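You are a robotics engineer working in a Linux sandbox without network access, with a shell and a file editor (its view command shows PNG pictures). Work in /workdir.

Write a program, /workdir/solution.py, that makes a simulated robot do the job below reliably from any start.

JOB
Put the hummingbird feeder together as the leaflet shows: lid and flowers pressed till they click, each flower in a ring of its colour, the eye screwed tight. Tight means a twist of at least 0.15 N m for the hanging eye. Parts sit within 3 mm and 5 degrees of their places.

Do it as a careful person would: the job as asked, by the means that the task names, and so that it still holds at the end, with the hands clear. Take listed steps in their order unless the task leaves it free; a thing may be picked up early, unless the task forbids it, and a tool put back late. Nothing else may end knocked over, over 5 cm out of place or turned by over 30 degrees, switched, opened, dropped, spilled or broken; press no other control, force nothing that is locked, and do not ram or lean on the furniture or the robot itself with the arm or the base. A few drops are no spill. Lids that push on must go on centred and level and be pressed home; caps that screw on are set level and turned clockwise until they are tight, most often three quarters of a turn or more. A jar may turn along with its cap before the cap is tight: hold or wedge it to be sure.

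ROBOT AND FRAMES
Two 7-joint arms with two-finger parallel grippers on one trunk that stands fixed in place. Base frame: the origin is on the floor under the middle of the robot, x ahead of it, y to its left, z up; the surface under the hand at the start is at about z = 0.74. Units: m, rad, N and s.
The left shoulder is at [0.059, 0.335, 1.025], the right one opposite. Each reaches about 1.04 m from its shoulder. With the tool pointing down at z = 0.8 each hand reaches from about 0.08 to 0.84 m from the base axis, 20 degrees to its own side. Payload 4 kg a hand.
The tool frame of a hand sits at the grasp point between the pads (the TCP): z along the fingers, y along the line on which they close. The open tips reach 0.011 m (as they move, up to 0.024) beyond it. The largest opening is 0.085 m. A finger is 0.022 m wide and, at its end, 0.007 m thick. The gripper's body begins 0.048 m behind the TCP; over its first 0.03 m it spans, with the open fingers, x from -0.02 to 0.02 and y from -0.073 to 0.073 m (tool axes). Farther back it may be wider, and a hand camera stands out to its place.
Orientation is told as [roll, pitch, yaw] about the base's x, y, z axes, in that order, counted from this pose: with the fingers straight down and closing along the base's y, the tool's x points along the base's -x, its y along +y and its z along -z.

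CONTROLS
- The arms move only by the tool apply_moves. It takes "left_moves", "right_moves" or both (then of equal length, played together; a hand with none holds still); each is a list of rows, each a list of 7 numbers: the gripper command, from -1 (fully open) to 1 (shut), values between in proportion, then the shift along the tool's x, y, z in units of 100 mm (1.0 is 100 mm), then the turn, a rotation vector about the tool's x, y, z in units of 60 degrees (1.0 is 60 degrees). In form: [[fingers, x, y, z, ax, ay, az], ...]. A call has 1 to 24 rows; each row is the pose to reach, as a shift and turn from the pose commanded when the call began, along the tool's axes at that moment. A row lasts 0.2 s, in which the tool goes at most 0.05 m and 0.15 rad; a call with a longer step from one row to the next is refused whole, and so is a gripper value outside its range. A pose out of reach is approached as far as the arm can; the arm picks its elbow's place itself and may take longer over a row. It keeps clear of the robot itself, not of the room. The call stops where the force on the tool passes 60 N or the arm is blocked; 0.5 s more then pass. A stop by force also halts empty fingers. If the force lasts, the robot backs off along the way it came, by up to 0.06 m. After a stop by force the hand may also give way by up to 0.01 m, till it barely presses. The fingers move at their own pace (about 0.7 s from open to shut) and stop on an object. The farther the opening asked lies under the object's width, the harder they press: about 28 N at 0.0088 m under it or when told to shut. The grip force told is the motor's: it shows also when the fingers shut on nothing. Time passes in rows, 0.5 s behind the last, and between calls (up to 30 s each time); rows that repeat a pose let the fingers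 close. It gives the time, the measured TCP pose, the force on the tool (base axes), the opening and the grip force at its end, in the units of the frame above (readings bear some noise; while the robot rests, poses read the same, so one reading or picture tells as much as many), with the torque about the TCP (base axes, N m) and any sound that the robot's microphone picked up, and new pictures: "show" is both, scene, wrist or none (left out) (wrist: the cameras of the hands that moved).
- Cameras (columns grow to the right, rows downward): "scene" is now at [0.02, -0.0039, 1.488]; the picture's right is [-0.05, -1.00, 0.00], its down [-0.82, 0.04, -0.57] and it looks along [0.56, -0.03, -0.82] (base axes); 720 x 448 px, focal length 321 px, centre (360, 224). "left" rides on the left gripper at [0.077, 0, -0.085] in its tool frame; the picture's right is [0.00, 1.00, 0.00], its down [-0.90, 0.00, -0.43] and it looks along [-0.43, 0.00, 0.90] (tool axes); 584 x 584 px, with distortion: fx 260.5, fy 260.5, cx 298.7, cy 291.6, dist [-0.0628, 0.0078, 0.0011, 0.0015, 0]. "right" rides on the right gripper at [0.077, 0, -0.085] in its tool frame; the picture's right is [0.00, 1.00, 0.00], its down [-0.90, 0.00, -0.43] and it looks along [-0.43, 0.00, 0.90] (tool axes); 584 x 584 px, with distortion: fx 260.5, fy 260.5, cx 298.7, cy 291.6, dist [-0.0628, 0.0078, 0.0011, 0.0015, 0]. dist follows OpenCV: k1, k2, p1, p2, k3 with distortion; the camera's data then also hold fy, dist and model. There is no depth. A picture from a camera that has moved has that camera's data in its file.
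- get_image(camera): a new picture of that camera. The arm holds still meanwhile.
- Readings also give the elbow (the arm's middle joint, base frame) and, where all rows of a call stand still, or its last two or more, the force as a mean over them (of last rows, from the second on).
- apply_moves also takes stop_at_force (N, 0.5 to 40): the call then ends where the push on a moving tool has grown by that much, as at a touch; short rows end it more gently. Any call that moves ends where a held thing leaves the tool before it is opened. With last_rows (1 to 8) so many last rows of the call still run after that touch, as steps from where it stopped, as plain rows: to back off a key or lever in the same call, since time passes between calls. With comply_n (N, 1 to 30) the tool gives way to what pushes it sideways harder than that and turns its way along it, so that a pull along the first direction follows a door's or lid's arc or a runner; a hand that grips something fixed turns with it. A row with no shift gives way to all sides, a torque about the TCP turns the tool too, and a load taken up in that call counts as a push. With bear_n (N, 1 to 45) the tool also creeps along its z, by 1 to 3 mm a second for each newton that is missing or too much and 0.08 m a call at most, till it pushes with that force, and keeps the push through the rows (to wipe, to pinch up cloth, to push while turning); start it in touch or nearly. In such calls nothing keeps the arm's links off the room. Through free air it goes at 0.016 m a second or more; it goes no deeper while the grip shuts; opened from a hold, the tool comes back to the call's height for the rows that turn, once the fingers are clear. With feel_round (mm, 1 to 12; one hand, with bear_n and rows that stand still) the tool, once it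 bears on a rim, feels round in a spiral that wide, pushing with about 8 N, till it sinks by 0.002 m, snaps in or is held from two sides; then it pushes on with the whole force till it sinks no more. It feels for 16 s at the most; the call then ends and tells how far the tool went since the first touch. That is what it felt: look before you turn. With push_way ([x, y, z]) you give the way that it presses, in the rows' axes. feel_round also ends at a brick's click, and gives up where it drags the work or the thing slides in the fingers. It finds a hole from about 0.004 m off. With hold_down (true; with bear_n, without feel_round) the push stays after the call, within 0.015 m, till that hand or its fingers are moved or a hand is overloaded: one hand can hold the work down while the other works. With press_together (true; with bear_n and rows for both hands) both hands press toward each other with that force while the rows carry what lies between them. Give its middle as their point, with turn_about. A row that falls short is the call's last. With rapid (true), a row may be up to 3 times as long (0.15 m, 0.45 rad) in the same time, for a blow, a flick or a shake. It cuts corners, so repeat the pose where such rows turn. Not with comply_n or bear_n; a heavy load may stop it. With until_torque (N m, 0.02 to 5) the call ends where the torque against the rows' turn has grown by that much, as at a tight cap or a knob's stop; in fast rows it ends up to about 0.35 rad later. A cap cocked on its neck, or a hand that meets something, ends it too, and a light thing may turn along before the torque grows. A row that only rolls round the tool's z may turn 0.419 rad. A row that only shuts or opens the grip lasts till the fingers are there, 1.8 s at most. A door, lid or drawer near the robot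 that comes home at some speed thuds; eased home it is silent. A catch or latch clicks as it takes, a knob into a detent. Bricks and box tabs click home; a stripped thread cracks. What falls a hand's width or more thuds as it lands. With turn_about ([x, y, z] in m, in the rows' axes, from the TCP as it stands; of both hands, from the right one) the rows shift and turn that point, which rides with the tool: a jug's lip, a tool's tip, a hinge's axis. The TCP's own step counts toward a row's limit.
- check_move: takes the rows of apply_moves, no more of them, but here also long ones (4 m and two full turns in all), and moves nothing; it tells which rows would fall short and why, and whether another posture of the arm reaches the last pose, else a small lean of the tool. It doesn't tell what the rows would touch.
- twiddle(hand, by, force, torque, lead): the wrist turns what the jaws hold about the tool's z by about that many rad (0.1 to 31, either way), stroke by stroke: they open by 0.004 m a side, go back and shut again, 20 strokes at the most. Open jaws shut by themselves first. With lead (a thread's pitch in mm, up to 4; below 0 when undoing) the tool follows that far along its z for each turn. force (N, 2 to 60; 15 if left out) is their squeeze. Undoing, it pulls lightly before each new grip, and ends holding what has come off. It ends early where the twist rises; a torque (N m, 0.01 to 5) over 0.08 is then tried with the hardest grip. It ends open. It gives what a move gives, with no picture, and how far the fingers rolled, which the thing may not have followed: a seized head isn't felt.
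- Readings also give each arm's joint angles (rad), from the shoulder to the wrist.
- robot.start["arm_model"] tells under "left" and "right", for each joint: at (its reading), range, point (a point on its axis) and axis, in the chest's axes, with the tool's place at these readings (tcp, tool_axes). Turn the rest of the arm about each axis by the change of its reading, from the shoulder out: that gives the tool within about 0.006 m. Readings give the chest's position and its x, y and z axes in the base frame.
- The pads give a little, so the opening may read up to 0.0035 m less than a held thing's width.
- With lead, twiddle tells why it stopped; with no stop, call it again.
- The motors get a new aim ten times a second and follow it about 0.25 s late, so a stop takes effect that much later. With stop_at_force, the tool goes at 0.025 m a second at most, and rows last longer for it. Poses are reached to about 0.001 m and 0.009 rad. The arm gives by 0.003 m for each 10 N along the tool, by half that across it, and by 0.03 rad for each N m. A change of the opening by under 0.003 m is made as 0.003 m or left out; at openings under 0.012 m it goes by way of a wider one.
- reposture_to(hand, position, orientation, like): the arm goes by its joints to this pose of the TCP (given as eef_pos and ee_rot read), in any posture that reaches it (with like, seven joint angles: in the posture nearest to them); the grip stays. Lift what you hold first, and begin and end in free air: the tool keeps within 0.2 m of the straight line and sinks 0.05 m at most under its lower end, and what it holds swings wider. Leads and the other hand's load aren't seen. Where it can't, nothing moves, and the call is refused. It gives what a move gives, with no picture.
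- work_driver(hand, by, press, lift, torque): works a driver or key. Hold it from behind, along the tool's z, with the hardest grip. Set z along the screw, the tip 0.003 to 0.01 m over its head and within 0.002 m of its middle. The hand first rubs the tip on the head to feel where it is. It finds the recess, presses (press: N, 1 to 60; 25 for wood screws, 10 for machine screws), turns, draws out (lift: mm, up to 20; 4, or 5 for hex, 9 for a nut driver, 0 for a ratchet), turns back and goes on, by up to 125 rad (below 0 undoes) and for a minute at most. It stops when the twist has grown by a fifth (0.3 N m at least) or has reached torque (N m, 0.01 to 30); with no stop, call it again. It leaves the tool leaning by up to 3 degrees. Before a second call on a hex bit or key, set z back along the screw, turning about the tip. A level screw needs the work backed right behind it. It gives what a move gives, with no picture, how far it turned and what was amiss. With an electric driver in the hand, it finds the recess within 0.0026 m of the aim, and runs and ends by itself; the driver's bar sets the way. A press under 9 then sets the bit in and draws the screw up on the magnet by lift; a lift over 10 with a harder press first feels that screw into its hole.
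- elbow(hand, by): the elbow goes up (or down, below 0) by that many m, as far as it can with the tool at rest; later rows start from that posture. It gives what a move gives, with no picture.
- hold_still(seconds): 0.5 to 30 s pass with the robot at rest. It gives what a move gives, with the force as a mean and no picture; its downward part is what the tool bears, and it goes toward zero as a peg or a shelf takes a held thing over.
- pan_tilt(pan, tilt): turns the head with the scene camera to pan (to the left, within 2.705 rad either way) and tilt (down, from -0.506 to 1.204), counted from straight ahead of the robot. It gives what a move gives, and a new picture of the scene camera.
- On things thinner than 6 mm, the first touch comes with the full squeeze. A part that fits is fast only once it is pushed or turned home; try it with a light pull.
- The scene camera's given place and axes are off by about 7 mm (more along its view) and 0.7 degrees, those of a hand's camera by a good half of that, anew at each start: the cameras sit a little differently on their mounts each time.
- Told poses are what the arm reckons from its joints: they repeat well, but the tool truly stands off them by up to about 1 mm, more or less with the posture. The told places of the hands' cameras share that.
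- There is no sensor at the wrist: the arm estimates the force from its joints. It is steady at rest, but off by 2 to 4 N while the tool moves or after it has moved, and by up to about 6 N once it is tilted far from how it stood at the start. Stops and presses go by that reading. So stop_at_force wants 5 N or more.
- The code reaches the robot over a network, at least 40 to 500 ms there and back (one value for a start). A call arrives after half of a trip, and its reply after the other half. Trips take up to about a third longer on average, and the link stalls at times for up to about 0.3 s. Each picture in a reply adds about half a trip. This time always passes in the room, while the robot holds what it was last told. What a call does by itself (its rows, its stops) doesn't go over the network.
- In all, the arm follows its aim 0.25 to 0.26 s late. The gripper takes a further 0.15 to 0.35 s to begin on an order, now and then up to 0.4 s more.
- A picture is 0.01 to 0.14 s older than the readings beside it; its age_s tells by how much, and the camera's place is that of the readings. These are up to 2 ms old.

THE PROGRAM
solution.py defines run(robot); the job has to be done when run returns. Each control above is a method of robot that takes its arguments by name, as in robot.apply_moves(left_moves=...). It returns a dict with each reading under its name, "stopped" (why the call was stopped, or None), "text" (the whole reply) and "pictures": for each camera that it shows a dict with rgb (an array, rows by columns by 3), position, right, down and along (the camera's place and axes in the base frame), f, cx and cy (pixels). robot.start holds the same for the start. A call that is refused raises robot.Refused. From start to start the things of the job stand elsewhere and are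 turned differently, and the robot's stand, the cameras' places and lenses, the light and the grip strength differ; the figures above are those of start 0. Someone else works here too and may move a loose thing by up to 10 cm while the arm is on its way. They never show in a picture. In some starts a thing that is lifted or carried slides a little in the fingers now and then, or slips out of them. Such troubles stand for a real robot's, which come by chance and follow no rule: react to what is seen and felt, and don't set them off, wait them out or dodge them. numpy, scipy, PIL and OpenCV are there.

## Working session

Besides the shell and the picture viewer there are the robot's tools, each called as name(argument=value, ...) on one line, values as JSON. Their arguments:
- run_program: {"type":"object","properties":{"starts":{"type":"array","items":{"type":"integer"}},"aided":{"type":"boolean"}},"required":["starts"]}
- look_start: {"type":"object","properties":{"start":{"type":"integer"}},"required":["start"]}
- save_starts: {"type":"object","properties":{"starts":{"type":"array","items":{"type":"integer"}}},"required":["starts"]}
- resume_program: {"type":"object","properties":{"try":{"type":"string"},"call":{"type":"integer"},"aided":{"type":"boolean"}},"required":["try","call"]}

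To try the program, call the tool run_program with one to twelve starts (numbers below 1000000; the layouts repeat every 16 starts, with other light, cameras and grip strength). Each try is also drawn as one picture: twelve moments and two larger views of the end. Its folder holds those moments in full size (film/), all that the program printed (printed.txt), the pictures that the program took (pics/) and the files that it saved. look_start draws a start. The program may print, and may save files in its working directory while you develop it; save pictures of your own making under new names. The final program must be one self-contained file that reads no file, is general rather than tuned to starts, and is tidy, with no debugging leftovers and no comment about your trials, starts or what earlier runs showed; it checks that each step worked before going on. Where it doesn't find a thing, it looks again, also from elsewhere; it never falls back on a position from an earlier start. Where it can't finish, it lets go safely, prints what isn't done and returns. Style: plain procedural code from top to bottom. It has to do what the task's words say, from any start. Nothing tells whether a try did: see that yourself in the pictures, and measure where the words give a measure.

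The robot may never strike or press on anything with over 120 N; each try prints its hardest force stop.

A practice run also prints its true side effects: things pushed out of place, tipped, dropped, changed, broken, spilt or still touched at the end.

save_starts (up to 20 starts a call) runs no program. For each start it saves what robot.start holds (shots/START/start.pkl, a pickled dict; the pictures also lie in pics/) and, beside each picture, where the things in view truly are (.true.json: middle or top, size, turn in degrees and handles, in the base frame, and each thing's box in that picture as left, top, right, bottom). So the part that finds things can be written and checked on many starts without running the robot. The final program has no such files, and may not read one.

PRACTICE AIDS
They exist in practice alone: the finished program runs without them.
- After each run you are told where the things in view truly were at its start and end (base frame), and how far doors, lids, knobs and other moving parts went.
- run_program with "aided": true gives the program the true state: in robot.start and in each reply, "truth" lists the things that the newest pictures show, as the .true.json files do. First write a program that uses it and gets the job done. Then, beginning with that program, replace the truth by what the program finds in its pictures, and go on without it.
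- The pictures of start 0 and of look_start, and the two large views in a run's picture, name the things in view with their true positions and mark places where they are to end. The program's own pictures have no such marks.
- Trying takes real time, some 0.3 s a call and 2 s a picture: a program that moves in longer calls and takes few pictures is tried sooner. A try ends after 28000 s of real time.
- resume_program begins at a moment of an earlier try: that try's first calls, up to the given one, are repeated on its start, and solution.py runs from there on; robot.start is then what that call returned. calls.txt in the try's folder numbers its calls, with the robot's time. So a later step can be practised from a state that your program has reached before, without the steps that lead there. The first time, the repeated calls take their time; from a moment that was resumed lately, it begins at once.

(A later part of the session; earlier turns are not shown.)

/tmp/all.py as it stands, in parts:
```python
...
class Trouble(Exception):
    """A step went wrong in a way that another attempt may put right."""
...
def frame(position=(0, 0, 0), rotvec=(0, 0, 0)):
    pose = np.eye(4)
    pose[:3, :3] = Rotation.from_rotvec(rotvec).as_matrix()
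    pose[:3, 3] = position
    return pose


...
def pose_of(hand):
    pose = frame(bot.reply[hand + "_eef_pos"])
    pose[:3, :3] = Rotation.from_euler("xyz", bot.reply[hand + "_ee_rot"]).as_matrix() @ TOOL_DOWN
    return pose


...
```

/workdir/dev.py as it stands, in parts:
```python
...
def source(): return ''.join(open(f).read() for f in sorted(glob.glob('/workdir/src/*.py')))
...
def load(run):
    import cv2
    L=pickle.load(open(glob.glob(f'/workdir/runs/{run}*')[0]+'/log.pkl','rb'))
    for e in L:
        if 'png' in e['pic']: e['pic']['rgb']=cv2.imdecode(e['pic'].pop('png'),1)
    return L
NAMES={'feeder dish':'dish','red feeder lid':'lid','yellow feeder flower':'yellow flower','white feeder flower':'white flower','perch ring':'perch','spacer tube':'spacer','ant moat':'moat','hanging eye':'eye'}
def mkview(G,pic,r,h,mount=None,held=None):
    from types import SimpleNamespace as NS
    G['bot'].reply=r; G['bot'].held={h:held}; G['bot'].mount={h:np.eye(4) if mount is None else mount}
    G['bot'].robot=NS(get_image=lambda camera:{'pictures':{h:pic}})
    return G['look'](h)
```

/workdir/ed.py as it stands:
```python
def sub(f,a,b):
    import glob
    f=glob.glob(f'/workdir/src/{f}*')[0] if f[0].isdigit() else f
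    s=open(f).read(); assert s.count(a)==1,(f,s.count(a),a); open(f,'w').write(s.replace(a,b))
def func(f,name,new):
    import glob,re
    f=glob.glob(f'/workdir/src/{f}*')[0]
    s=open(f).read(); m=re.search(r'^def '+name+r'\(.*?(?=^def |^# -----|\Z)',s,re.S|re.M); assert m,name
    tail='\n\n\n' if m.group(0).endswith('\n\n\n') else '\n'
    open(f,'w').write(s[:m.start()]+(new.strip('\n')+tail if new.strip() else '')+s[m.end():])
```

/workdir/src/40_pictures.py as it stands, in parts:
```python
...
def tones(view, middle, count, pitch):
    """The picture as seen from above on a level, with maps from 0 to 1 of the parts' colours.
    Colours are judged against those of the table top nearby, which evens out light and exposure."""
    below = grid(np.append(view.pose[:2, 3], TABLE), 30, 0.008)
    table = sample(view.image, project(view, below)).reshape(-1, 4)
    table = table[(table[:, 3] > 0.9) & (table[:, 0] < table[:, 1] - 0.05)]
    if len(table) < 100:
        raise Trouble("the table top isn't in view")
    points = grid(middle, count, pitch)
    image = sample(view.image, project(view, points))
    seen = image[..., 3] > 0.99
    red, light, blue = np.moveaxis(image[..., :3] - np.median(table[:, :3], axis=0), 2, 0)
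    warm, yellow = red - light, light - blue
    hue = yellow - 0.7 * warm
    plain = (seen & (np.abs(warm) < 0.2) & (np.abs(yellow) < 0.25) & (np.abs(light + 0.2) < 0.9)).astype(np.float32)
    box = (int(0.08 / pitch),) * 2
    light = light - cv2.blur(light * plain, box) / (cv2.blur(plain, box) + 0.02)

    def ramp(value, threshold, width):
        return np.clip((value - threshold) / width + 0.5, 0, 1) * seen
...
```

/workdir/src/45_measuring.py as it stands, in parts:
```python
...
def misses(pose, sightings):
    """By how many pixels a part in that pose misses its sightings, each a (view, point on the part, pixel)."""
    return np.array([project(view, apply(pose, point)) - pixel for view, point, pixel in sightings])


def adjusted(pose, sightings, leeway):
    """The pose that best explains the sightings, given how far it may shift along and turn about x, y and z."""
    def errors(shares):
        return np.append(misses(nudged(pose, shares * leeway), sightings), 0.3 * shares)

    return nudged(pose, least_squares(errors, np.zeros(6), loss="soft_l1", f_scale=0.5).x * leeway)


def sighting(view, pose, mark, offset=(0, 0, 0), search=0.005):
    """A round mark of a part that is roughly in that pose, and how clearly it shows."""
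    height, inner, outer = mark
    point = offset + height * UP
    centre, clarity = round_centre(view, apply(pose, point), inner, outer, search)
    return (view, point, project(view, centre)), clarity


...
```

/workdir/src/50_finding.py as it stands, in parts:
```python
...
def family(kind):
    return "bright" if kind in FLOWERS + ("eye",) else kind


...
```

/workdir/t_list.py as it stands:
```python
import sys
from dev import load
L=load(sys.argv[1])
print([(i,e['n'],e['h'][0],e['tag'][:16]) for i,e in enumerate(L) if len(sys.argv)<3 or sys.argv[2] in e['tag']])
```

View /workdir/pics/a.png

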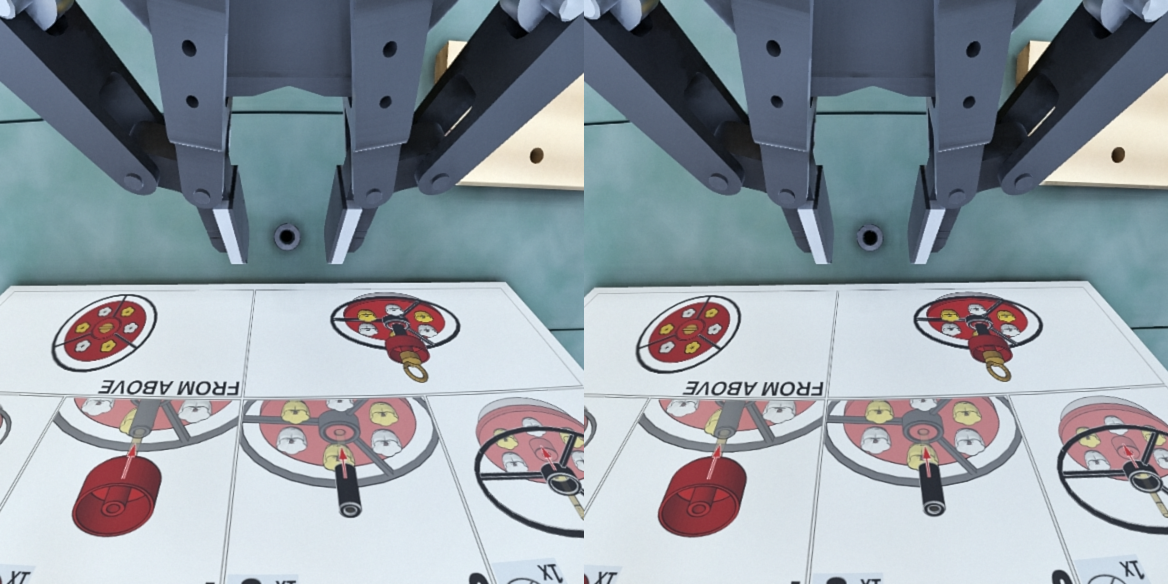

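```bash
cd /workdir && python - <<'E'
from ed import *
sub('40','''    table = table[(table[:, 3] > 0.9) & (table[:, 0] < table[:, 1] - 0.05)]
    if len(table) < 100:
        raise Trouble("the table top isn't in view")
''','''    table = table[table[:, 3] > 0.9, :3]
    if len(table) < 300:
        raise Trouble("the table top isn't in view")
    green = table @ [-1, 2, -1]
    table = table[green > np.percentile(green, 90) - 0.2]
''')
sub('40','np.median(table[:, :3], axis=0)','np.median(table, axis=0)')
sub('40','Colours are judged against those of the table top nearby, which','Colours are judged against the green of the table top nearby, which')
E
cat > t_marks.py <<'E'
import sys
exec(open('dev.py').read()); exec(source())
G=globals(); R={}
for run in eval(sys.argv[1]):
  L=load(run)
  for i,e in enumerate(L[:-1]):
    kind=e['tag'].split(' ',1)[-1]
    if e['tag'].startswith('examine') and L[i+1]['tag']==e['tag'] and L[i+1]['n']==e['n']+2 and kind not in('eye','dish'):
        v=[mkview(G,x['pic'],x['r'],x['h'],x['mount']) for x in (L[i+1],e)]; at=v[0].pose[:2,3]; key='E'
    elif e['tag'].startswith('again') and kind!='eye':
        v=[mkview(G,e['pic'],e['r'],e['h'],e['mount'])]; at=pose_of(e['h'])[:2,3]; key='A'
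    else: continue
    T=[t for t in e['truth'] if t['name'] in NAMES and family(NAMES[t['name']])==family(kind) and norm(t['centre'][:2]-at)<0.025 and t['tilt']<10]
    pose=frame(np.append(np.add(T[0]['centre'][:2],[.001,-.001]),T[0]['centre'][2]-np.vstack(SHAPES[kind])[:,2].max()/2)) if T else frame(np.append(at,TABLE))
    seen,cl=zip(*(sighting(x,pose,PARTS[kind].mark,search=0.008) for x in v)); p=adjusted(pose,seen,ANY_SHIFT*([1,1,0,0,0,0] if key=='A' else 1))
    err=(p-pose)[:3,3]*1000+[1,-1,0]
    R.setdefault((key,kind.split()[-1],bool(T)),[]).append((min(cl),np.abs(misses(p,seen)).max(),*err,run[-2:],i))
for k in sorted(R):
    a=np.array([r[:5] for r in R[k]])
    if k[2]: print(k,len(a),'clar',np.sort(a[:,0])[:4].round(2),'miss',a[:,1].max().round(1),'xy',np.abs(a[:,2:4]).max().round(1),a[:,2:4].std().round(1),'z',np.percentile(a[:,4],[0,50,100]).round(1))
    else: print(k,[tuple(round(float(x),2) for x in (r[0],r[1],r[4]))+r[5:] for r in sorted(R[k])[::-1][:5]])
E
python t_marks.py "['032_start%d'%i for i in (1,2,5,6)]+['033_start%d'%i for i in (0,3,4,7,8,9,10,11,12,13,14,15)]"
grep -B9 -E "examine False" runs/033_*/printed.txt | grep -E "examine False" | cut -c1-160; grep -E "Trouble|press |CARRY|REFUSED" runs/033_*/printed.txt | cut -c1-150
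```

```text
('A', 'flower', False) [(0.98, 0.0, 0.0, 't5', 61), (0.79, 0.0, 0.0, '14', 76), (0.67, 0.0, 0.0, 't8', 43), (0.61, 0.0, 0.0, '14', 51), (0.59, 0.0, 0.0, 't9', 90)]
('A', 'flower', True) 96 clar [0.94 0.94 0.95 0.95] miss 0.0 xy 2.9 1.0 z [0. 0. 0.]
('A', 'lid', True) 18 clar [0.96 0.96 0.96 0.97] miss 0.0 xy 2.0 0.9 z [0. 0. 0.]
('A', 'moat', True) 12 clar [0.94 0.95 0.95 0.96] miss 0.0 xy 1.6 0.6 z [0. 0. 0.]
('A', 'perch', False) [(0.17, 0.0, 0.0, 't2', 85)]
('A', 'perch', True) 20 clar [0.86 0.88 0.89 0.89] miss 0.0 xy 2.0 0.8 z [0. 0. 0.]
('A', 'spacer', True) 14 clar [0.94 0.95 0.96 0.96] miss 0.0 xy 3.3 1.1 z [0. 0. 0.]
('E', 'flower', False) [(0.91, 0.01, -6.8, 't5', 59), (0.87, 0.04, 5.55, '14', 49), (0.8, 3.13, 18.35, 't9', 88), (0.79, 1.11, -11.3, 't8', 41), (0.71, 0.81, -2.89, '14', 74)]
('E', 'flower', True) 102 clar [0.91 0.92 0.92 0.92] miss 0.5 xy 2.4 1.0 z [-1.8  1.1  4. ]
('E', 'lid', True) 18 clar [0.94 0.97 0.97 0.97] miss 0.3 xy 2.6 1.0 z [-0.8  1.2  2. ]
('E', 'moat', True) 12 clar [0.88 0.9  0.92 0.93] miss 0.5 xy 1.9 0.6 z [-0.3  1.1  3.1]
('E', 'perch', True) 28 clar [0.71 0.9  0.91 0.91] miss 0.6 xy 1.6 0.5 z [-11.9   1.3   3. ]
('E', 'spacer', False) [(0.37, 0.0, 0.9, 't4', 72), (0.35, 2.63, 16.57, '10', 80), (0.35, 0.51, 1.4, 't0', 80), (0.32, 0.13, -18.39, '13', 86), (0.29, 6.67, -15.1, 't7', 78)]
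('E', 'spacer', True) 18 clar [0.97 0.97 0.97 0.97] miss 0.7 xy 2.3 1.0 z [0.5 1.4 3.5]
runs/033_start0/printed.txt:  examine False yellow flower at [ 0.481 -0.045  0.752] tilt 0 turn 0 | err [-171.5    9.4    0.5] true tilt 0 yaw 109.0
runs/033_start0/printed.txt:  examine False white flower at [ 0.535 -0.045  0.752] tilt 0 turn 0 | err [-207.5  115.4    0.5] true tilt 0 yaw -108.0
runs/033_start0/printed.txt:  examine False white flower at [0.454 0.002 0.752] tilt 0 turn 0 | err [-166.5 -183.6    0.5] true tilt 0 yaw -42.0
runs/033_start0/printed.txt:  examine False spacer at [ 0.644 -0.038  0.758] tilt 0 turn 0 | err [-75.7 -77.2   0.5] true tilt 0 yaw -150.0
runs/033_start0/printed.txt:  examine False spacer at [ 0.531 -0.188  0.758] tilt 0 turn 0 | err [-189.  -227.     0.5] true tilt 0 yaw -150.0
runs/033_start10/printed.txt:  examine False white flower at [ 0.542 -0.086  0.752] tilt 0 turn 0 | err [-133.9  -85.8    0.5] true tilt 0 yaw -2.0
runs/033_start10/printed.txt:  examine False white flower at [ 0.437 -0.059  0.752] tilt 0 turn 0 | err [-238.9  -58.8    0.5] true tilt 0 yaw -2.0
runs/033_start10/printed.txt:  examine False white flower at [ 0.504 -0.125  0.752] tilt 0 turn 0 | err [-171.9 -124.8    0.5] true tilt 0 yaw -2.0
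runs/033_start10/printed.txt:  examine False white flower at [ 0.452 -0.111  0.752] tilt 0 turn 0 | err [-223.9 -110.8    0.5] true tilt 0 yaw -2.0
runs/033_start10/printed.txt:  examine False spacer at [ 0.532 -0.221  0.758] tilt 0 turn 0 | err [-192.1 -207.     0.5] true tilt 0 yaw 152.0
runs/033_start10/printed.txt:  examine False spacer at [ 0.617 -0.234  0.758] tilt 0 turn 0 | err [-107.3 -219.8    0.5] true tilt 0 yaw 152.0
runs/033_start11/printed.txt:  examine False white flower at [ 0.491 -0.036  0.752] tilt 0 turn 0 | err [-186.3  -35.4    0.5] true tilt 0 yaw 152.0
runs/033_start11/printed.txt:  examine False white flower at [ 0.401 -0.06   0.752] tilt 0 turn 0 | err [-276.3  -59.4    0.5] true tilt 0 yaw 152.0
runs/033_start12/printed.txt:  examine False spacer at [ 0.698 -0.061  0.758] tilt 0 turn 0 | err [ 55.5 166.6   0.5] true tilt 0 yaw -126.0
runs/033_start13/printed.txt:  examine False spacer at [0.667 0.06  0.758] tilt 0 turn 0 | err [ 3.6 -4.   0.5] true tilt 0 yaw 21.0
runs/033_start13/printed.txt:  examine False spacer at [ 0.495 -0.438  0.758] tilt 0 turn 0 | err [-167.7 -502.3    0.5] true tilt 0 yaw 21.0
runs/033_start13/printed.txt:  examine False spacer at [0.666 0.06  0.758] tilt 0 turn 0 | err [ 3.  -4.1  0.5] true tilt 0 yaw 21.0
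runs/033_start13/printed.txt:  examine False spacer at [0.663 0.062 0.758] tilt 0 turn 0 | err [ 0.4 -1.8  0.5] true tilt 0 yaw 21.0
runs/033_start3/printed.txt:  examine False white flower at [0.469 0.156 0.752] tilt 0 turn 0 | err [-167.3   68.1    0.5] true tilt 0 yaw -150.0
runs/033_start3/printed.txt:  examine False white flower at [0.455 0.104 0.752] tilt 0 turn 0 | err [-181.3   16.1    0.5] true tilt 0 yaw -150.0
runs/033_start3/printed.txt:  examine False white flower at [0.559 0.132 0.752] tilt 0 turn 0 | err [-77.3  44.1   0.5] true tilt 0 yaw -150.0
runs/033_start3/printed.txt:  examine False white flower at [0.545 0.079 0.752] tilt 0 turn 0 | err [-91.3  -8.9   0.5] true tilt 0 yaw -150.0
runs/033_start3/printed.txt:  examine False white flower at [0.493 0.065 0.752] tilt 0 turn 0 | err [-143.3  -22.9    0.5] true tilt 0 yaw -150.0
runs/033_start4/printed.txt:  examine False spacer at [ 0.495 -0.447  0.758] tilt 0 turn 0 | err [-277.8  -47.4    0.5] true tilt 0 yaw -82.0
runs/033_start7/printed.txt:  examine False yellow flower at [ 0.556 -0.095  0.752] tilt 0 turn 0 | err [  35.8 -209.7    0.5] true tilt 0 yaw -107.0
runs/033_start7/printed.txt:  examine False white flower at [ 0.603 -0.067  0.752] tilt 0 turn 0 | err [-74.2 -10.7   0.5] true tilt 0 yaw 116.0
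runs/033_start7/printed.txt:  examine False white flower at [ 0.509 -0.068  0.752] tilt 0 turn 0 | err [-168.2  -11.7    0.5] true tilt 0 yaw 116.0
runs/033_start7/printed.txt:  examine False spacer at [ 0.694 -0.108  0.758] tilt 0 turn 0 | err [-61.3  37.1   0.5] true tilt 0 yaw 150.0
runs/033_start9/printed.txt:  examine False yellow flower at [ 0.578 -0.115  0.752] tilt 0 turn 0 | err [112.7 -51.7   0.5] true tilt 0 yaw -86.0
runs/033_start9/printed.txt:  examine False white flower at [ 0.631 -0.101  0.752] tilt 0 turn 0 | err [  39.7 -247.7    0.5] true tilt 0 yaw 13.0
runs/033_start9/printed.txt:  examine False white flower at [ 0.54  -0.077  0.752] tilt 0 turn 0 | err [ -51.3 -223.7    0.5] true tilt 0 yaw 13.0
runs/033_start10/printed.txt:     CARRY FAILED left False [0.4938 0.2646 0.9201] [ 0.2918 -0.2009  0.92  ] b-86 l39 b0 l38 [-0.798, 0.7, -0.777, 1.784
runs/033_start10/printed.txt:      REFUSED reposture_to it found no way there; nothing moved {'position': [0.29, -0.2, 1.0], 'like': [0.98, 0.85, -1.0
runs/033_start11/printed.txt:Trouble: the right hand didn't get the perch.
runs/033_start12/printed.txt:Trouble: the lid slipped out of the left hand.
runs/033_start13/printed.txt:     CARRY FAILED right False [ 0.441  -0.2753  0.92  ] [ 0.47   -0.1607  0.92  ] b-75 l38 b163 l38 [0.524, 0.504, -0.141
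runs/033_start13/printed.txt:      REFUSED reposture_to it found no way there; nothing moved {'position': [0.47, -0.16, 1.0], 'like': [-0.04, 0.86, -0
runs/033_start13/printed.txt:Trouble: the lid isn't in view.
runs/033_start13/printed.txt:Trouble: no spacer is to be seen.
runs/033_start13/printed.txt:Trouble: no spacer is to be seen.
runs/033_start13/printed.txt:Trouble: no spacer is to be seen.
runs/033_start14/printed.txt:     CARRY FAILED left False [0.4673 0.2644 0.9202] [ 0.3032 -0.1878  0.92  ] b-91 l39 b0 l38 [-0.813, 0.686, -0.784, 1.8
runs/033_start14/printed.txt:      REFUSED reposture_to it found no way there; nothing moved {'position': [0.3, -0.19, 1.0], 'like': [0.93, 0.83, -1.0
runs/033_start14/printed.txt:Trouble: the yellow flower slipped out of the left hand.
runs/033_start14/printed.txt:     CARRY FAILED right False [ 0.5502 -0.0386  1.003 ] [ 0.4572 -0.1247  0.92  ] b-176 l-44 b58 l0 [-0.386, 0.983, -0.57
runs/033_start14/printed.txt:Trouble: the left hand didn't get the white flower.
runs/033_start14/printed.txt:Trouble: the spacer is no longer where it was.
runs/033_start14/printed.txt:Trouble: the spacer is no longer where it was.
runs/033_start14/printed.txt:Trouble: the spacer is no longer where it was.
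runs/033_start15/printed.txt:Trouble: no white flower is to be seen.
runs/033_start15/printed.txt:Trouble: the perch doesn't sit right.
runs/033_start3/printed.txt:Trouble: the perch doesn't sit right.
runs/033_start3/printed.txt:Trouble: the left hand met something beside the perch.
runs/033_start3/printed.txt:Trouble: the left hand met something beside the perch.
runs/033_start4/printed.txt:     CARRY FAILED left False [0.4094 0.2539 0.9203] [ 0.3436 -0.2072  0.92  ] b-109 l39 b14 l38 [-0.777, 0.681, -0.796, 1.
runs/033_start4/printed.txt:      REFUSED reposture_to it found no way there; nothing moved {'position': [0.34, -0.21, 1.0], 'like': [1.16, 0.84, -0.5
runs/033_start4/printed.txt:     CARRY FAILED left False [0.4089 0.2538 1.    ] [0.3574 0.1528 0.92  ] b-110 l39 b14 l38 [-0.824, 0.552, -0.855, 1.724
runs/033_start4/printed.txt:      REFUSED reposture_to it found no way there; nothing moved {'position': [0.36, 0.15, 1.0], 'like': [-0.16, 0.33, -1.5
runs/033_start4/printed.txt:  press True
runs/033_start4/printed.txt:     CARRY FAILED left False [0.4505 0.0488 1.0031] [ 0.4277 -0.0509  0.92  ] b-179 l0 b15 l0 [-0.496, 0.899, -0.618, 2.04
runs/033_start7/printed.txt:     CARRY FAILED left False [0.3841 0.1317 0.9199] [ 0.3263 -0.1012  0.92  ] b-132 l38 b15 l38 [-0.354, 0.723, -0.756, 1.
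runs/033_start7/printed.txt:      REFUSED reposture_to it found no way there; nothing moved {'position': [0.33, -0.1, 1.0], 'like': [0.86, 0.7, -0.95,
runs/033_start7/printed.txt:     CARRY FAILED left False [0.3845 0.132  0.9999] [0.4125 0.1439 0.92  ] b-132 l38 b15 l38 [-0.375, 0.599, -0.787, 1.616
runs/033_start7/printed.txt:      REFUSED reposture_to it found no way there; nothing moved {'position': [0.41, 0.14, 1.0], 'like': [-0.11, 0.36, -1.3
runs/033_start7/printed.txt:     CARRY FAILED right False [ 0.3814 -0.2677  0.9198] [ 0.4462 -0.037   0.92  ] b83 l38 b-1 l38 [-1.021, 0.496, -0.812, 
runs/033_start7/printed.txt:      REFUSED reposture_to it found no way there; nothing moved {'position': [0.45, -0.04, 1.0], 'like': [0.22, 0.43, -1.0
runs/033_start8/printed.txt:     CARRY FAILED left False [0.4398 0.1421 0.9203] [ 0.3325 -0.1814  0.92  ] b-118 l39 b0 l38 [-0.417, 0.731, -0.728, 1.6
runs/033_start8/printed.txt:      REFUSED reposture_to it found no way there; nothing moved {'position': [0.33, -0.18, 1.0], 'like': [0.94, 0.75, -0.9
runs/033_start8/printed.txt:Trouble: the left hand didn't get the yellow flower.
runs/033_start8/printed.txt:     CARRY FAILED right False [ 0.5305 -0.307   0.9201] [ 0.419 -0.084  0.92 ] b112 l39 b14 l38 [-0.586, 0.873, -0.597, 1.
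runs/033_start9/printed.txt:Trouble: the lid slipped out of the left hand.
runs/033_start9/printed.txt:Trouble: the white flower is no longer where it was.
runs/033_start9/printed.txt:     CARRY FAILED right False [ 0.5501 -0.0407  1.0085] [ 0.6343 -0.1246  0.92  ] b-89 l-65 b120 l20 [-0.401, 0.798, -0.69
runs/033_start9/printed.txt:      REFUSED reposture_to it found no way there; nothing moved {'position': [0.62, -0.13, 1.0], 'like': [0.0, 0.87, -0.53
runs/033_start9/printed.txt:     CARRY FAILED right False [ 0.5501 -0.0407  1.0085] [ 0.6184 -0.1282  0.92  ] b-89 l-65 b120 l20 [-0.401, 0.798, -0.69
runs/033_start9/printed.txt:      REFUSED reposture_to it found no way there; nothing moved {'position': [0.62, -0.13, 1.0], 'like': [-0.0, 0.87, -0.5
runs/033_start9/printed.txt:     CARRY FAILED right False [ 0.5501 -0.0407  1.0085] [ 0.6453 -0.1126  0.92  ] b-89 l-65 b120 l20 [-0.401, 0.798, -0.69
runs/033_start9/printed.txt:      REFUSED reposture_to it found no way there; nothing moved {'position': [0.62, -0.12, 1.0], 'like': [0.02, 0.87, -0.5
runs/033_start9/printed.txt:     CARRY FAILED right False [ 0.5501 -0.0407  1.0085] [ 0.6033 -0.1223  0.92  ] b-89 l-65 b120 l20 [-0.401, 0.798, -0.69
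runs/033_start9/printed.txt:      REFUSED reposture_to it found no way there; nothing moved {'position': [0.6, -0.12, 1.0], 'like': [-0.01, 0.83, -0.5
```

```bash
cd /workdir && show(){ echo "--- $1"; grep -v "match " runs/033_start$1/printed.txt | cut -c1-${4:-190} | grep -B$2 -A$3 -E "Trouble: $5" ; }; show 13 12 4 230 "the lid isn"; show 15 3 12 200 "(no white|the perch)"; show 11 3 3 200 ""; show 12 3 5 200 ""
```

```text
--- 13
    #363 733.3 apply l p [0.5079, -0.0352, 0.8054] F [0.7, 1.5, 1.5] w 0.0256 35.8 {'stop_at_force': 18} stopped in row 5 (left hand): FORCE {'heard': 'snap'}
    #364 734.8 apply l p [0.508, -0.035, 0.8054] F [0.5, 1.9, 1.3] w 0.0256 36.2 {'stop_at_force': 18} stopped in row 4 (left hand): FORCE 
  on feeder white flower at [ 0.504 -0.038  0.777] tilt 0 turn 0 | err [-0.1 -0.7 -0. ] true tilt 0 yaw -119.0 111111
The white flower is in place.
== #374 t=756 perch
  examine True perch at [ 0.443 -0.285  0.747] tilt 0 turn 105 | err [-0.5 -0.1  1. ] true tilt 0 yaw 75.0
  pick right b-75 l38
  again perch at [ 0.443 -0.285  0.747] tilt 0 turn 105 | err [-0.5  0.2  1. ] true tilt 0 yaw 75.0
  width 0.0388
     CARRY FAILED right False [ 0.441  -0.2753  0.92  ] [ 0.47   -0.1607  0.92  ] b-75 l38 b163 l38 [0.524, 0.504, -0.141, 1.904, 0.749, 1.175, -2.428]
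      REFUSED reposture_to it found no way there; nothing moved {'position': [0.47, -0.16, 1.0], 'like': [-0.04, 0.86, -0.56, 1.01, -0.04, 1.89, 2.38]} [0.49, 0.379, -0.183, 1.789, 0.691, 1.368, -2.272]
  held perch at [ 0.46  -0.158  0.9  ] tilt 0 turn -17 | err [0.  0.3 0.4] true tilt 0 yaw -47.0 moved [-0.3  0.4  0. ]
Trouble: the lid isn't in view.
    #405 819.1 apply r p [0.4049, 0.1518, 0.7668] F [1.4, 2.4, 3.7] w 0.0388 35.5 {'stop_at_force': 6} stopped in row 9 (right hand): FORCE 
== #407 t=822 perch
  survey  [('perch', 0.4, 0.16), ('spacer', 0.5, -0.44), ('eye', 0.7, -0.29), ('moat', 0.67, -0.06), ('spacer', 0.67, 0.06)]
  on feeder False 111111
--- 15
  survey {'wide': True} [('perch', 0.51, -0.18), ('eye', 0.7, -0.15), ('moat', 0.73, -0.07), ('white ', 0.8, -0.04), ('spacer', 0.68, 0.09)]
  examine True eye at [ 0.701 -0.146  0.75 ] tilt 108 turn -70 | err [ 2.1 -0.2  1. ] true tilt 108 yaw -71.0
  examine True eye at [ 0.701 -0.146  0.75 ] tilt 108 turn -71 | err [ 1.6 -0.1  1. ] true tilt 108 yaw -71.0
Trouble: no white flower is to be seen.
== #398 t=801 white flower
  survey  [('perch', 0.51, -0.17), ('eye', 0.7, -0.15), ('moat', 0.73, -0.07), ('white ', 0.81, -0.04), ('spacer', 0.68, 0.09)]
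  on feeder False 111110
  examine True white flower at [ 0.801 -0.038  0.752] tilt 0 turn 0 | err [ 0.2 -0.7  0.5] true tilt 0 yaw -81.0
  pick right b0 l38
  again white flower at [ 0.801 -0.038  0.752] tilt 0 turn 0 | err [-0.  -1.   0.5] true tilt 0 yaw -81.0
  width 0.0255
  held white flower at [0.462 0.013 0.893] tilt 0 turn 104 | err [-0.  -0.2  0.1] true tilt 1 yaw 24.0 moved [-0.1  0.1  0. ]
  aim right b104 l38 lid at [0.435 0.113 0.778] tilt 0 turn -1 | err [ 0.1 -0.6  0. ] true tilt 0 yaw -1.0
    #452 917.7 apply r p [0.4623, 0.0601, 0.8051] F [-1.4, -3.2, 1.2] w 0.0255 22.7 {'stop_at_force': 7} stopped in row 7 (right hand): FORCE 
  lower above 1.0
    #453 919.3 apply r p [0.4625, 0.0587, 0.8029] F [-0.4, -3.9, 1.0] w 0.0255 23.2 {'stop_at_force': 18} stopped in row 5 (right hand): FORCE {'heard': 'snap'}
--
    #496 1010.0 apply l p [0.4438, 0.1187, 0.8025] F [-1.8, 2.3, 1.7] w 0.0389 22.4 {'stop_at_force': 7} stopped in row 6 (left hand): FORCE 
  lower above -0.9
  on feeder perch at [0.438 0.115 0.784] tilt 0 turn 35 | err [0.3 0.4 2. ] true tilt 0 yaw 5.0 111111
Trouble: the perch doesn't sit right.
== #505 t=1022 perch
  survey  [('perch', 0.42, 0.11), ('eye', 0.7, -0.15), ('moat', 0.73, -0.07), ('spacer', 0.68, 0.09)]
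  on feeder perch at [0.438 0.116 0.784] tilt 0 turn 35 | err [0.3 0.5 2.2] true tilt 0 yaw 5.0 111111
  pick right b94 l38
  again perch at [0.437 0.114 0.784] tilt 0 turn 35 | err [-0.6 -0.8  2.2] true tilt 0 yaw 5.0
  width 0.0389
  held perch at [0.438 0.011 0.9  ] tilt 0 turn 30 | err [ 0.3 -0.4  1.9] true tilt 0 yaw 0.0 moved [-0.2  1.4  0. ]
  aim right b90 l38 lid at [0.437 0.114 0.778] tilt 0 turn 0 | err [ 0.3 -0.6  0. ] true tilt 0 yaw 0.0
    #555 1133.7 apply r p [0.4384, 0.1033, 0.8047] F [0.9, -2.3, 0.4] w 0.0389 23.1 {'stop_at_force': 7} stopped in row 7 (right hand): FORCE 
  lower above 1.0
  on feeder perch at [0.439 0.116 0.784] tilt 0 turn 30 | err [0.9 0.9 2.2] true tilt 0 yaw 0.0 111111
The perch is in place.
--- 11
  examine True perch at [ 0.489 -0.251  0.747] tilt 0 turn 9 | err [-0.5 -0.7  1. ] true tilt 0 yaw 99.0
  pick right b-51 l38
  again perch at [ 0.488 -0.25   0.747] tilt 0 turn 9 | err [-0.6 -0.3  1. ] true tilt 0 yaw 99.0
Trouble: the right hand didn't get the perch.
== #403 t=829 perch
  survey  [('perch', 0.54, -0.31), ('eye', 0.76, -0.22), ('spacer', 0.61, -0.05), ('moat', 0.75, -0.04)]
  on feeder False 111111
--- 12
  again lid at [0.535 0.263 0.752] tilt 0 turn 93 | err [-0.9  0.4  0.2] true tilt 0 yaw -147.0
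  width 0.0281
    #74 175.6 apply l p [0.5335, 0.2752, 0.9203] F [2.1, 0.9, 0.8] w 0.0 26.3  stopped in row 4 (left hand): the held thing left the tool 
Trouble: the lid slipped out of the left hand.
== #74 t=176 lid
  survey  [('dish', 0.53, 0.01), ('lid', 0.53, 0.27), ('perch', 0.44, -0.23), ('yellow', 0.72, -0.05), ('yellow', 0.78, -0.07), ('eye', 0.66, -0.32), ('spacer', 0.65, -0.23), ('moat', 0.75, -0.33), ('
  examine True dish at [0.528 0.009 0.8  ] tilt 0 turn 0 | err [-2.   0.1  0. ] true tilt 0 yaw 153.0
  examine True lid at [0.532 0.265 0.752] tilt 0 turn 94 | err [-1.7 -0.1  0.2] true tilt 0 yaw -146.0
  pick left b-86 l38
```

```bash
cd /workdir && show(){ echo "--- $1"; grep -v "match " runs/033_start$1/printed.txt | cut -c1-${4:-190} | grep -B$2 -A$3 -E "Trouble: $5" ; }; show 9 3 26 200 "the white"; show 8 3 5 200 ""; show 14 3 9 200 "the (yellow|left)"
```

```text
--- 9
== #396 t=867 white flower
  examine True white flower at [0.758 0.301 0.752] tilt 0 turn 0 | err [-0.9 -0.7  0.5] true tilt 0 yaw -84.0
  pick left b29 l38
Trouble: the white flower is no longer where it was.
== #412 t=901 white flower
  survey  [('perch', 0.5, -0.3), ('eye', 0.75, -0.32), ('spacer', 0.67, -0.2), ('moat', 0.76, -0.0), ('white ', 0.84, 0.33)]
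  on feeder False 111110
  examine True white flower at [0.846 0.331 0.753] tilt 180 turn 0 | err [-0.7 -1.3  0.5] true tilt 180 yaw -58.0
  pick left b-64 l16
  again white flower at [0.846 0.332 0.753] tilt 180 turn 0 | err [-0.7 -0.2  0.5] true tilt 180 yaw -58.0
  width 0.0101
     CARRY FAILED right False [ 0.5501 -0.0407  1.0085] [ 0.6343 -0.1246  0.92  ] b-89 l-65 b120 l20 [-0.401, 0.798, -0.693, 1.642, -0.887, 0.916, -1.068]
      REFUSED reposture_to it found no way there; nothing moved {'position': [0.62, -0.13, 1.0], 'like': [0.0, 0.87, -0.53, 0.79, 0.05, 1.61, 1.72]} [-0.401, 0.798, -0.693, 1.642, -0.887, 0.916, -1.06
     CARRY FAILED right False [ 0.5501 -0.0407  1.0085] [ 0.6184 -0.1282  0.92  ] b-89 l-65 b120 l20 [-0.401, 0.798, -0.693, 1.642, -0.887, 0.916, -1.068]
      REFUSED reposture_to it found no way there; nothing moved {'position': [0.62, -0.13, 1.0], 'like': [-0.0, 0.87, -0.54, 0.81, 0.05, 1.6, 1.72]} [-0.401, 0.798, -0.693, 1.642, -0.887, 0.916, -1.06
     CARRY FAILED right False [ 0.5501 -0.0407  1.0085] [ 0.6453 -0.1126  0.92  ] b-89 l-65 b120 l20 [-0.401, 0.798, -0.693, 1.642, -0.887, 0.916, -1.068]
      REFUSED reposture_to it found no way there; nothing moved {'position': [0.62, -0.12, 1.0], 'like': [0.02, 0.87, -0.53, 0.79, 0.05, 1.6, 1.71]} [-0.401, 0.798, -0.693, 1.642, -0.887, 0.916, -1.06
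     CARRY FAILED right False [ 0.5501 -0.0407  1.0085] [ 0.6033 -0.1223  0.92  ] b-89 l-65 b120 l20 [-0.401, 0.798, -0.693, 1.642, -0.887, 0.916, -1.068]
      REFUSED reposture_to it found no way there; nothing moved {'position': [0.6, -0.12, 1.0], 'like': [-0.01, 0.83, -0.55, 0.89, 0.05, 1.55, 1.7]} [-0.401, 0.798, -0.693, 1.642, -0.887, 0.916, -1.06
  held white flower at [ 0.632 -0.12   0.892] tilt 0 turn 150 | err [-0.4  0.   0.8] true tilt 3 yaw -150.0 moved [-0.2  0.7  0. ]
  aim right b120 l20 lid at [ 0.599 -0.064  0.778] tilt 0 turn 15 | err [0.8 0.2 0. ] true tilt 0 yaw 135.0
    #489 1079.8 apply r p [0.6375, -0.1047, 0.8072] F [-1.5, -1.3, 4.9] w 0.0261 32.4 {'stop_at_force': 7} stopped in row 7 (right hand): FORCE 
  lower above 1.8
    #490 1081.6 apply r p [0.6373, -0.105, 0.8055] F [-2.0, -1.3, 2.7] w 0.0261 31.6 {'stop_at_force': 18} stopped in row 5 (right hand): FORCE {'heard': 'snap'}
    #491 1083.1 apply r p [0.6384, -0.1047, 0.8054] F [-0.6, -0.7, 0.5] w 0.0261 31.9 {'stop_at_force': 18} stopped in row 4 (right hand): FORCE 
  on feeder white flower at [ 0.635 -0.099  0.777] tilt 0 turn 0 | err [-0.   0.3 -0. ] true tilt 0 yaw -149.0 111111
The white flower is in place.
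== #500 t=1101 perch
  examine True perch at [ 0.506 -0.298  0.747] tilt 0 turn 89 | err [ 0.7 -0.   1. ] true tilt 0 yaw -61.0
  pick right b-91 l38
--- 8
  examine True yellow flower at [0.686 0.05  0.752] tilt 0 turn 0 | err [ 0.1 -1.4  0.5] true tilt 0 yaw 60.0
  pick left b-45 l20
  again yellow flower at [0.686 0.049 0.752] tilt 0 turn 0 | err [-0.1 -1.6  0.5] true tilt 0 yaw 60.0
Trouble: the left hand didn't get the yellow flower.
== #146 t=308 yellow flower
  survey  [('perch', 0.52, -0.3), ('spacer', 0.5, -0.44), ('eye', 0.7, -0.16), ('white ', 0.77, -0.13), ('spacer', 0.72, -0.26), ('moat', 0.7, -0.38), ('white ', 0.61, 0.22), ('yellow', 0.82, 0.21), (
  on feeder False 000000
  examine True yellow flower at [0.756 0.025 0.753] tilt 180 turn 0 | err [-1.1 -1.4  0.5] true tilt 180 yaw 81.0
  pick left b0 l17
--- 14
  again yellow flower at [0.581 0.332 0.752] tilt 0 turn 0 | err [ 0.7 -0.1  0.5] true tilt 0 yaw -179.0
  width 0.026
    #189 414.4 apply l p [0.5228, 0.1206, 0.9197] F [-0.2, 0.0, -0.1] w 0.0 20.5  stopped in row 6 (left hand): the held thing left the tool {'heard': 'thud'}
Trouble: the yellow flower slipped out of the left hand.
== #189 t=414 yellow flower
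  survey  [('perch', 0.41, -0.28), ('eye', 0.63, -0.07), ('moat', 0.62, -0.24), ('white ', 0.59, 0.05), ('white ', 0.69, 0.03), ('spacer', 0.79, -0.01), ('yellow', 0.65, 0.38), ('white ', 0.71, 0.3), 
  on feeder False 001000
  examine True yellow flower at [0.497 0.123 0.753] tilt 180 turn 0 | err [-0.6  1.1  0.5] true tilt 180 yaw 80.0
  pick left b45 l0
  again yellow flower at [0.498 0.121 0.753] tilt 180 turn 0 | err [-0.5 -0.8  0.5] true tilt 180 yaw 80.0
  width 0.0092
     CARRY FAILED right False [ 0.5502 -0.0386  1.003 ] [ 0.4572 -0.1247  0.92  ] b-176 l-44 b58 l0 [-0.386, 0.983, -0.572, 1.689, -1.23, 1.145, -1.415]
  held yellow flower at [ 0.456 -0.126  0.894] tilt 0 turn -167 | err [-1.5 -1.6  1.4] true tilt 0 yaw 103.0 moved [-1.1 -1.5  0. ]
--
  examine True white flower at [0.587 0.056 0.752] tilt 0 turn 0 | err [ 0.1 -0.7  0.5] true tilt 0 yaw 56.0
  pick left b15 l38
  again white flower at [0.587 0.056 0.752] tilt 0 turn 0 | err [ 0.1 -0.8  0.5] true tilt 0 yaw 56.0
Trouble: the left hand didn't get the white flower.
== #341 t=757 white flower
  survey  [('perch', 0.41, -0.28), ('eye', 0.64, -0.07), ('moat', 0.62, -0.24), ('white ', 0.6, 0.13), ('white ', 0.69, 0.03), ('spacer', 0.79, -0.01), ('white ', 0.71, 0.3)]
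  on feeder False 101010
  examine True white flower at [0.605 0.129 0.754] tilt 90 turn -14 | err [0.3 0.3 0.7] true tilt 90 yaw -14.0
  pick left b75 l0
  again white flower at [0.605 0.129 0.754] tilt 90 turn -14 | err [-0.4 -0.2  0.7] true tilt 90 yaw -14.0
  width 0.0092
  held white flower at [ 0.523 -0.164  0.893] tilt 0 turn 58 | err [-1.  -1.4  1.9] true tilt 0 yaw 127.0 moved [ 0.4 -2.8  0. ]
  aim right b103 l38 lid at [ 0.499 -0.058  0.778] tilt 0 turn -2 | err [-0.9 -0.2  0. ] true tilt 0 yaw -2.0
```

```bash
cd /workdir && show(){ echo "--- $1"; grep -v "match " runs/033_start$1/printed.txt | cut -c1-${4:-190} | grep -B$2 -A$3 -E "Trouble: $5" ; }; show 15 9 0 200 "(no white|the perch)"; grep -h -A4 -E "held perch" runs/03[23]_*/printed.txt | grep -E "held|on feeder" | cut -c1-140 | paste - - | sed 's/  */ /g' | cut -c1-260; python t_list.py 033_start13 "aim perch"; python t_list.py 033_start3 "perch"; python t_list.py 033_start15 "perch"; sed -n '405,424p' runs/033_start3/calls.txt | cut -c1-200
```

```text
--- 15
    #313 614.6 apply l p [0.3792, 0.113, 0.8027] F [-1.8, -0.5, 1.5] w 0.0255 22.7 {'stop_at_force': 18} stopped in row 4 (left hand): FORCE 
  on feeder white flower at [0.386 0.115 0.777] tilt 0 turn 0 | err [ 0.9  0.9 -0. ] true tilt 0 yaw 77.0 111110
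The white flower is in place.
== #322 t=634 white flower
  examine True yellow flower at [ 0.801 -0.038  0.752] tilt 0 turn 0 | err [ 316.3 -150.7  -24.5] true tilt 0 yaw -2.0
  survey {'wide': False} [('perch', 0.51, -0.17), ('eye', 0.7, -0.15), ('moat', 0.73, -0.07), ('white ', 0.81, -0.04), ('spacer', 0.68, 0.09)]
  survey {'wide': True} [('perch', 0.51, -0.18), ('eye', 0.7, -0.15), ('moat', 0.73, -0.07), ('white ', 0.8, -0.04), ('spacer', 0.68, 0.09)]
  examine True eye at [ 0.701 -0.146  0.75 ] tilt 108 turn -70 | err [ 2.1 -0.2  1. ] true tilt 108 yaw -71.0
  examine True eye at [ 0.701 -0.146  0.75 ] tilt 108 turn -71 | err [ 1.6 -0.1  1. ] true tilt 108 yaw -71.0
Trouble: no white flower is to be seen.
--
  pick left b-12 l38
  again perch at [ 0.514 -0.173  0.747] tilt 0 turn 48 | err [1.2 1.1 1. ] true tilt 0 yaw 138.0
  width 0.0389
  held perch at [0.483 0.212 0.9  ] tilt 0 turn -90 | err [1.7 0.2 0.8] true tilt 0 yaw 0.0 moved [ 1.9  0.5 -0. ]
  aim left b-150 l38 lid at [0.437 0.114 0.778] tilt 0 turn 0 | err [1.5 0.8 0. ] true tilt 0 yaw 0.0
    #495 1008.2 apply l p [0.4433, 0.118, 0.8166] F [-1.2, -0.3, 0.3] w 0.0389 22.4 {'stop_at_force': 7} stopped in row 4 (left hand): FORCE 
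    #496 1010.0 apply l p [0.4438, 0.1187, 0.8025] F [-1.8, 2.3, 1.7] w 0.0389 22.4 {'stop_at_force': 7} stopped in row 6 (left hand): FORCE 
  lower above -0.9
  on feeder perch at [0.438 0.115 0.784] tilt 0 turn 35 | err [0.3 0.4 2. ] true tilt 0 yaw 5.0 111111
Trouble: the perch doesn't sit right.
 held perch at [0.466 0.082 0.9 ] tilt 0 turn -16 | err [-0.6 -0.3 0.8] true tilt 1 yaw 69.0 moved [-1.5 2.2 0. ]	 on feeder perch at [ 0.494 -0.024 0.784] tilt 0 turn 99 | err [ 0.1 -0.1 2.1] true tilt 0 yaw 69.0 111111
 held perch at [0.468 0.079 0.899] tilt 0 turn 104 | err [-0.5 -0.4 2.4] true tilt 0 yaw 74.0 moved [-0.6 -0.8 0. ]	 on feeder perch at [ 0.494 -0.025 0.785] tilt 0 turn 104 | err [-0.6 0.5 2.9] true tilt 0 yaw 74.0 111111
 held perch at [ 0.363 -0.007 0.901] tilt 0 turn -152 | err [-0.4 0.6 1.1] true tilt 0 yaw 179.0 moved [-0.3 1. 0. ]	 on feeder perch at [0.457 0.042 0.784] tilt 0 turn 88 | err [-0.7 1. 2.1] true tilt 0 yaw 179.0 111111
 held perch at [0.418 0.049 0.9 ] tilt 0 turn 121 | err [ 0.7 -0.1 0.1] true tilt 0 yaw -29.0 moved [ 0.2 -0.4 -0. ]	 on feeder perch at [0.47 0.142 0.783] tilt 0 turn 1 | err [0.8 0.2 1.5] true tilt 0 yaw -30.0 111111
 held perch at [0.421 0.053 0.9 ] tilt 0 turn -90 | err [-0.5 0.1 0.5] true tilt 0 yaw -120.0 moved [ 0.9 -1.3 -0. ]	 on feeder perch at [0.512 0.001 0.785] tilt 0 turn 29 | err [-2.2 0.1 2.8] true tilt 0 yaw -120.0 111111
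 held perch at [ 0.568 -0.149 0.9 ] tilt 0 turn 75 | err [-0. 0.1 0.8] true tilt 0 yaw -75.0 moved [ 0.6 0.5 -0. ]	 on feeder perch at [ 0.492 -0.075 0.783] tilt 0 turn 75 | err [-0.9 0.3 0.6] true tilt 0 yaw -75.0 111111
 held perch at [ 0.516 -0.099 0.9 ] tilt 0 turn 75 | err [ 0.1 -1.1 1. ] true tilt 0 yaw 165.0 moved [-0.1 -0.1 0. ]	 on feeder perch at [ 0.44 -0.024 0.784] tilt 0 turn 75 | err [ 0.8 -1. 1.9] true tilt 0 yaw 165.0 111111
 held perch at [ 0.455 -0.064 0.9 ] tilt 0 turn -137 | err [ 0.8 -0.4 1.2] true tilt 1 yaw -47.0 moved [ 0.5 -0.6 0. ]	 on feeder perch at [0.533 0.01 0.784] tilt 0 turn 103 | err [-2.3 0.3 2.5] true tilt 0 yaw -47.0 111111
 held perch at [ 0.46 -0.158 0.9 ] tilt 0 turn -17 | err [0. 0.3 0.4] true tilt 0 yaw -47.0 moved [-0.3 0.4 0. ]	 held perch at [0.432 0.054 0.899] tilt 0 turn 103 | err [ 1.1 -1.7 1.5] true tilt 0 yaw -47.0 moved [ 0.9 -0.6 0. ]
 on feeder perch at [ 0.455 -0.049 0.784] tilt 0 turn 103 | err [-0.8 -0.5 1.7] true tilt 0 yaw -47.0 111111	 held perch at [ 0.411 -0.002 0.9 ] tilt 0 turn 28 | err [0.2 0.2 1.4] true tilt 0 yaw 118.0 moved [0.9 0.2 0. ]
 on feeder perch at [ 0.5 -0.059 0.785] tilt 0 turn 29 | err [-1.7 -0.2 3.3] true tilt 0 yaw 119.0 111111	 held perch at [0.483 0.212 0.9 ] tilt 0 turn -90 | err [1.7 0.2 0.8] true tilt 0 yaw 0.0 moved [ 1.9 0.5 -0. ]
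 held perch at [0.438 0.011 0.9 ] tilt 0 turn 30 | err [ 0.3 -0.4 1.9] true tilt 0 yaw 0.0 moved [-0.2 1.4 0. ]	 on feeder perch at [0.439 0.116 0.784] tilt 0 turn 30 | err [0.9 0.9 2.2] true tilt 0 yaw 0.0 111111
 held perch at [0.432 0.042 0.9 ] tilt 0 turn -134 | err [-2.5 -0.9 1.7] true tilt 0 yaw -165.0 moved [-1.6 -1.2 -0. ]	 on feeder perch at [0.506 0.12 0.777] tilt 0 turn 101 | err [-1.8 0.5 -4.7] true tilt 0 yaw -169.0 111111
 held perch at [ 0.399 -0.003 0.899] tilt 0 turn 165 | err [-0.3 0.2 -0. ] true tilt 0 yaw -104.0 moved [0.4 0.9 0. ]	 held perch at [0.476 0.024 0.9 ] tilt 0 turn -62 | err [-2.8 3.9 0.4] true tilt 0 yaw 28.0 moved [-0.7 -0.5 0. ]
 held perch at [ 0.427 -0.081 0.901] tilt 0 turn -45 | err [-1. 0.2 0.9] true tilt 0 yaw 165.0 moved [-1. -0.3 0. ]	 on feeder perch at [ 0.532 -0.055 0.783] tilt 0 turn 74 | err [-1.1 -0.2 1.5] true tilt 0 yaw 164.0 111111
 held perch at [ 0.496 -0.037 0.9 ] tilt 0 turn 166 | err [0. 0.3 0.8] true tilt 0 yaw 16.0 moved [0.2 0.8 0. ]	 on feeder perch at [ 0.599 -0.064 0.785] tilt 0 turn 45 | err [-0.8 0.4 3.1] true tilt 0 yaw 16.0 111111
[(69, 401, 'r', 'aim perch'), (81, 459, 'l', 'aim perch')]
[(76, 391, 'r', 'examine perch'), (77, 393, 'r', 'examine perch'), (78, 401, 'l', 'again perch'), (79, 409, 'l', 'aim perch'), (80, 422, 'l', 'confirm perch'), (81, 424, 'l', 'confirm perch'), (88, 450, 'l', 'confirm perch'), (89, 452, 'l', 'confirm perch'), (90, 456, 'l', 'confirm perch'), (91, 458, 'l', 'confirm perch'), (92, 464, 'l', 'again perch'), (99, 495, 'l', 'confirm perch'), (100, 497, 'l', 'confirm perch'), (101, 501, 'l', 'confirm perch'), (102, 503, 'l', 'confirm perch'), (103, 509, 'l', 'again perch')]
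[(96, 471, 'r', 'examine perch'), (97, 473, 'r', 'examine perch'), (98, 481, 'l', 'again perch'), (99, 489, 'l', 'aim perch'), (100, 503, 'l', 'confirm perch'), (101, 505, 'l', 'confirm perch'), (108, 531, 'l', 'confirm perch'), (109, 533, 'l', 'confirm perch'), (110, 541, 'r', 'again perch'), (111, 549, 'r', 'aim perch'), (112, 563, 'l', 'confirm perch'), (113, 565, 'l', 'confirm perch')]
405 798.5 s apply_moves
406 800.0 s apply_moves
407 804.4 s apply_moves
408 805.4 s apply_moves
409 805.5 s get_image
410 807.2 s apply_moves
411 811.4 s apply_moves
412 812.4 s apply_moves
413 813.4 s apply_moves
414 814.4 s apply_moves
415 816.3 s apply_moves
416 817.7 s apply_moves
417 819.1 s apply_moves
418 820.5 s apply_moves
419 830.5 s reposture_to
420 831.7 s apply_moves
421 833.3 s apply_moves
422 833.3 s get_image
423 835.0 s apply_moves
424 835.2 s get_image
```

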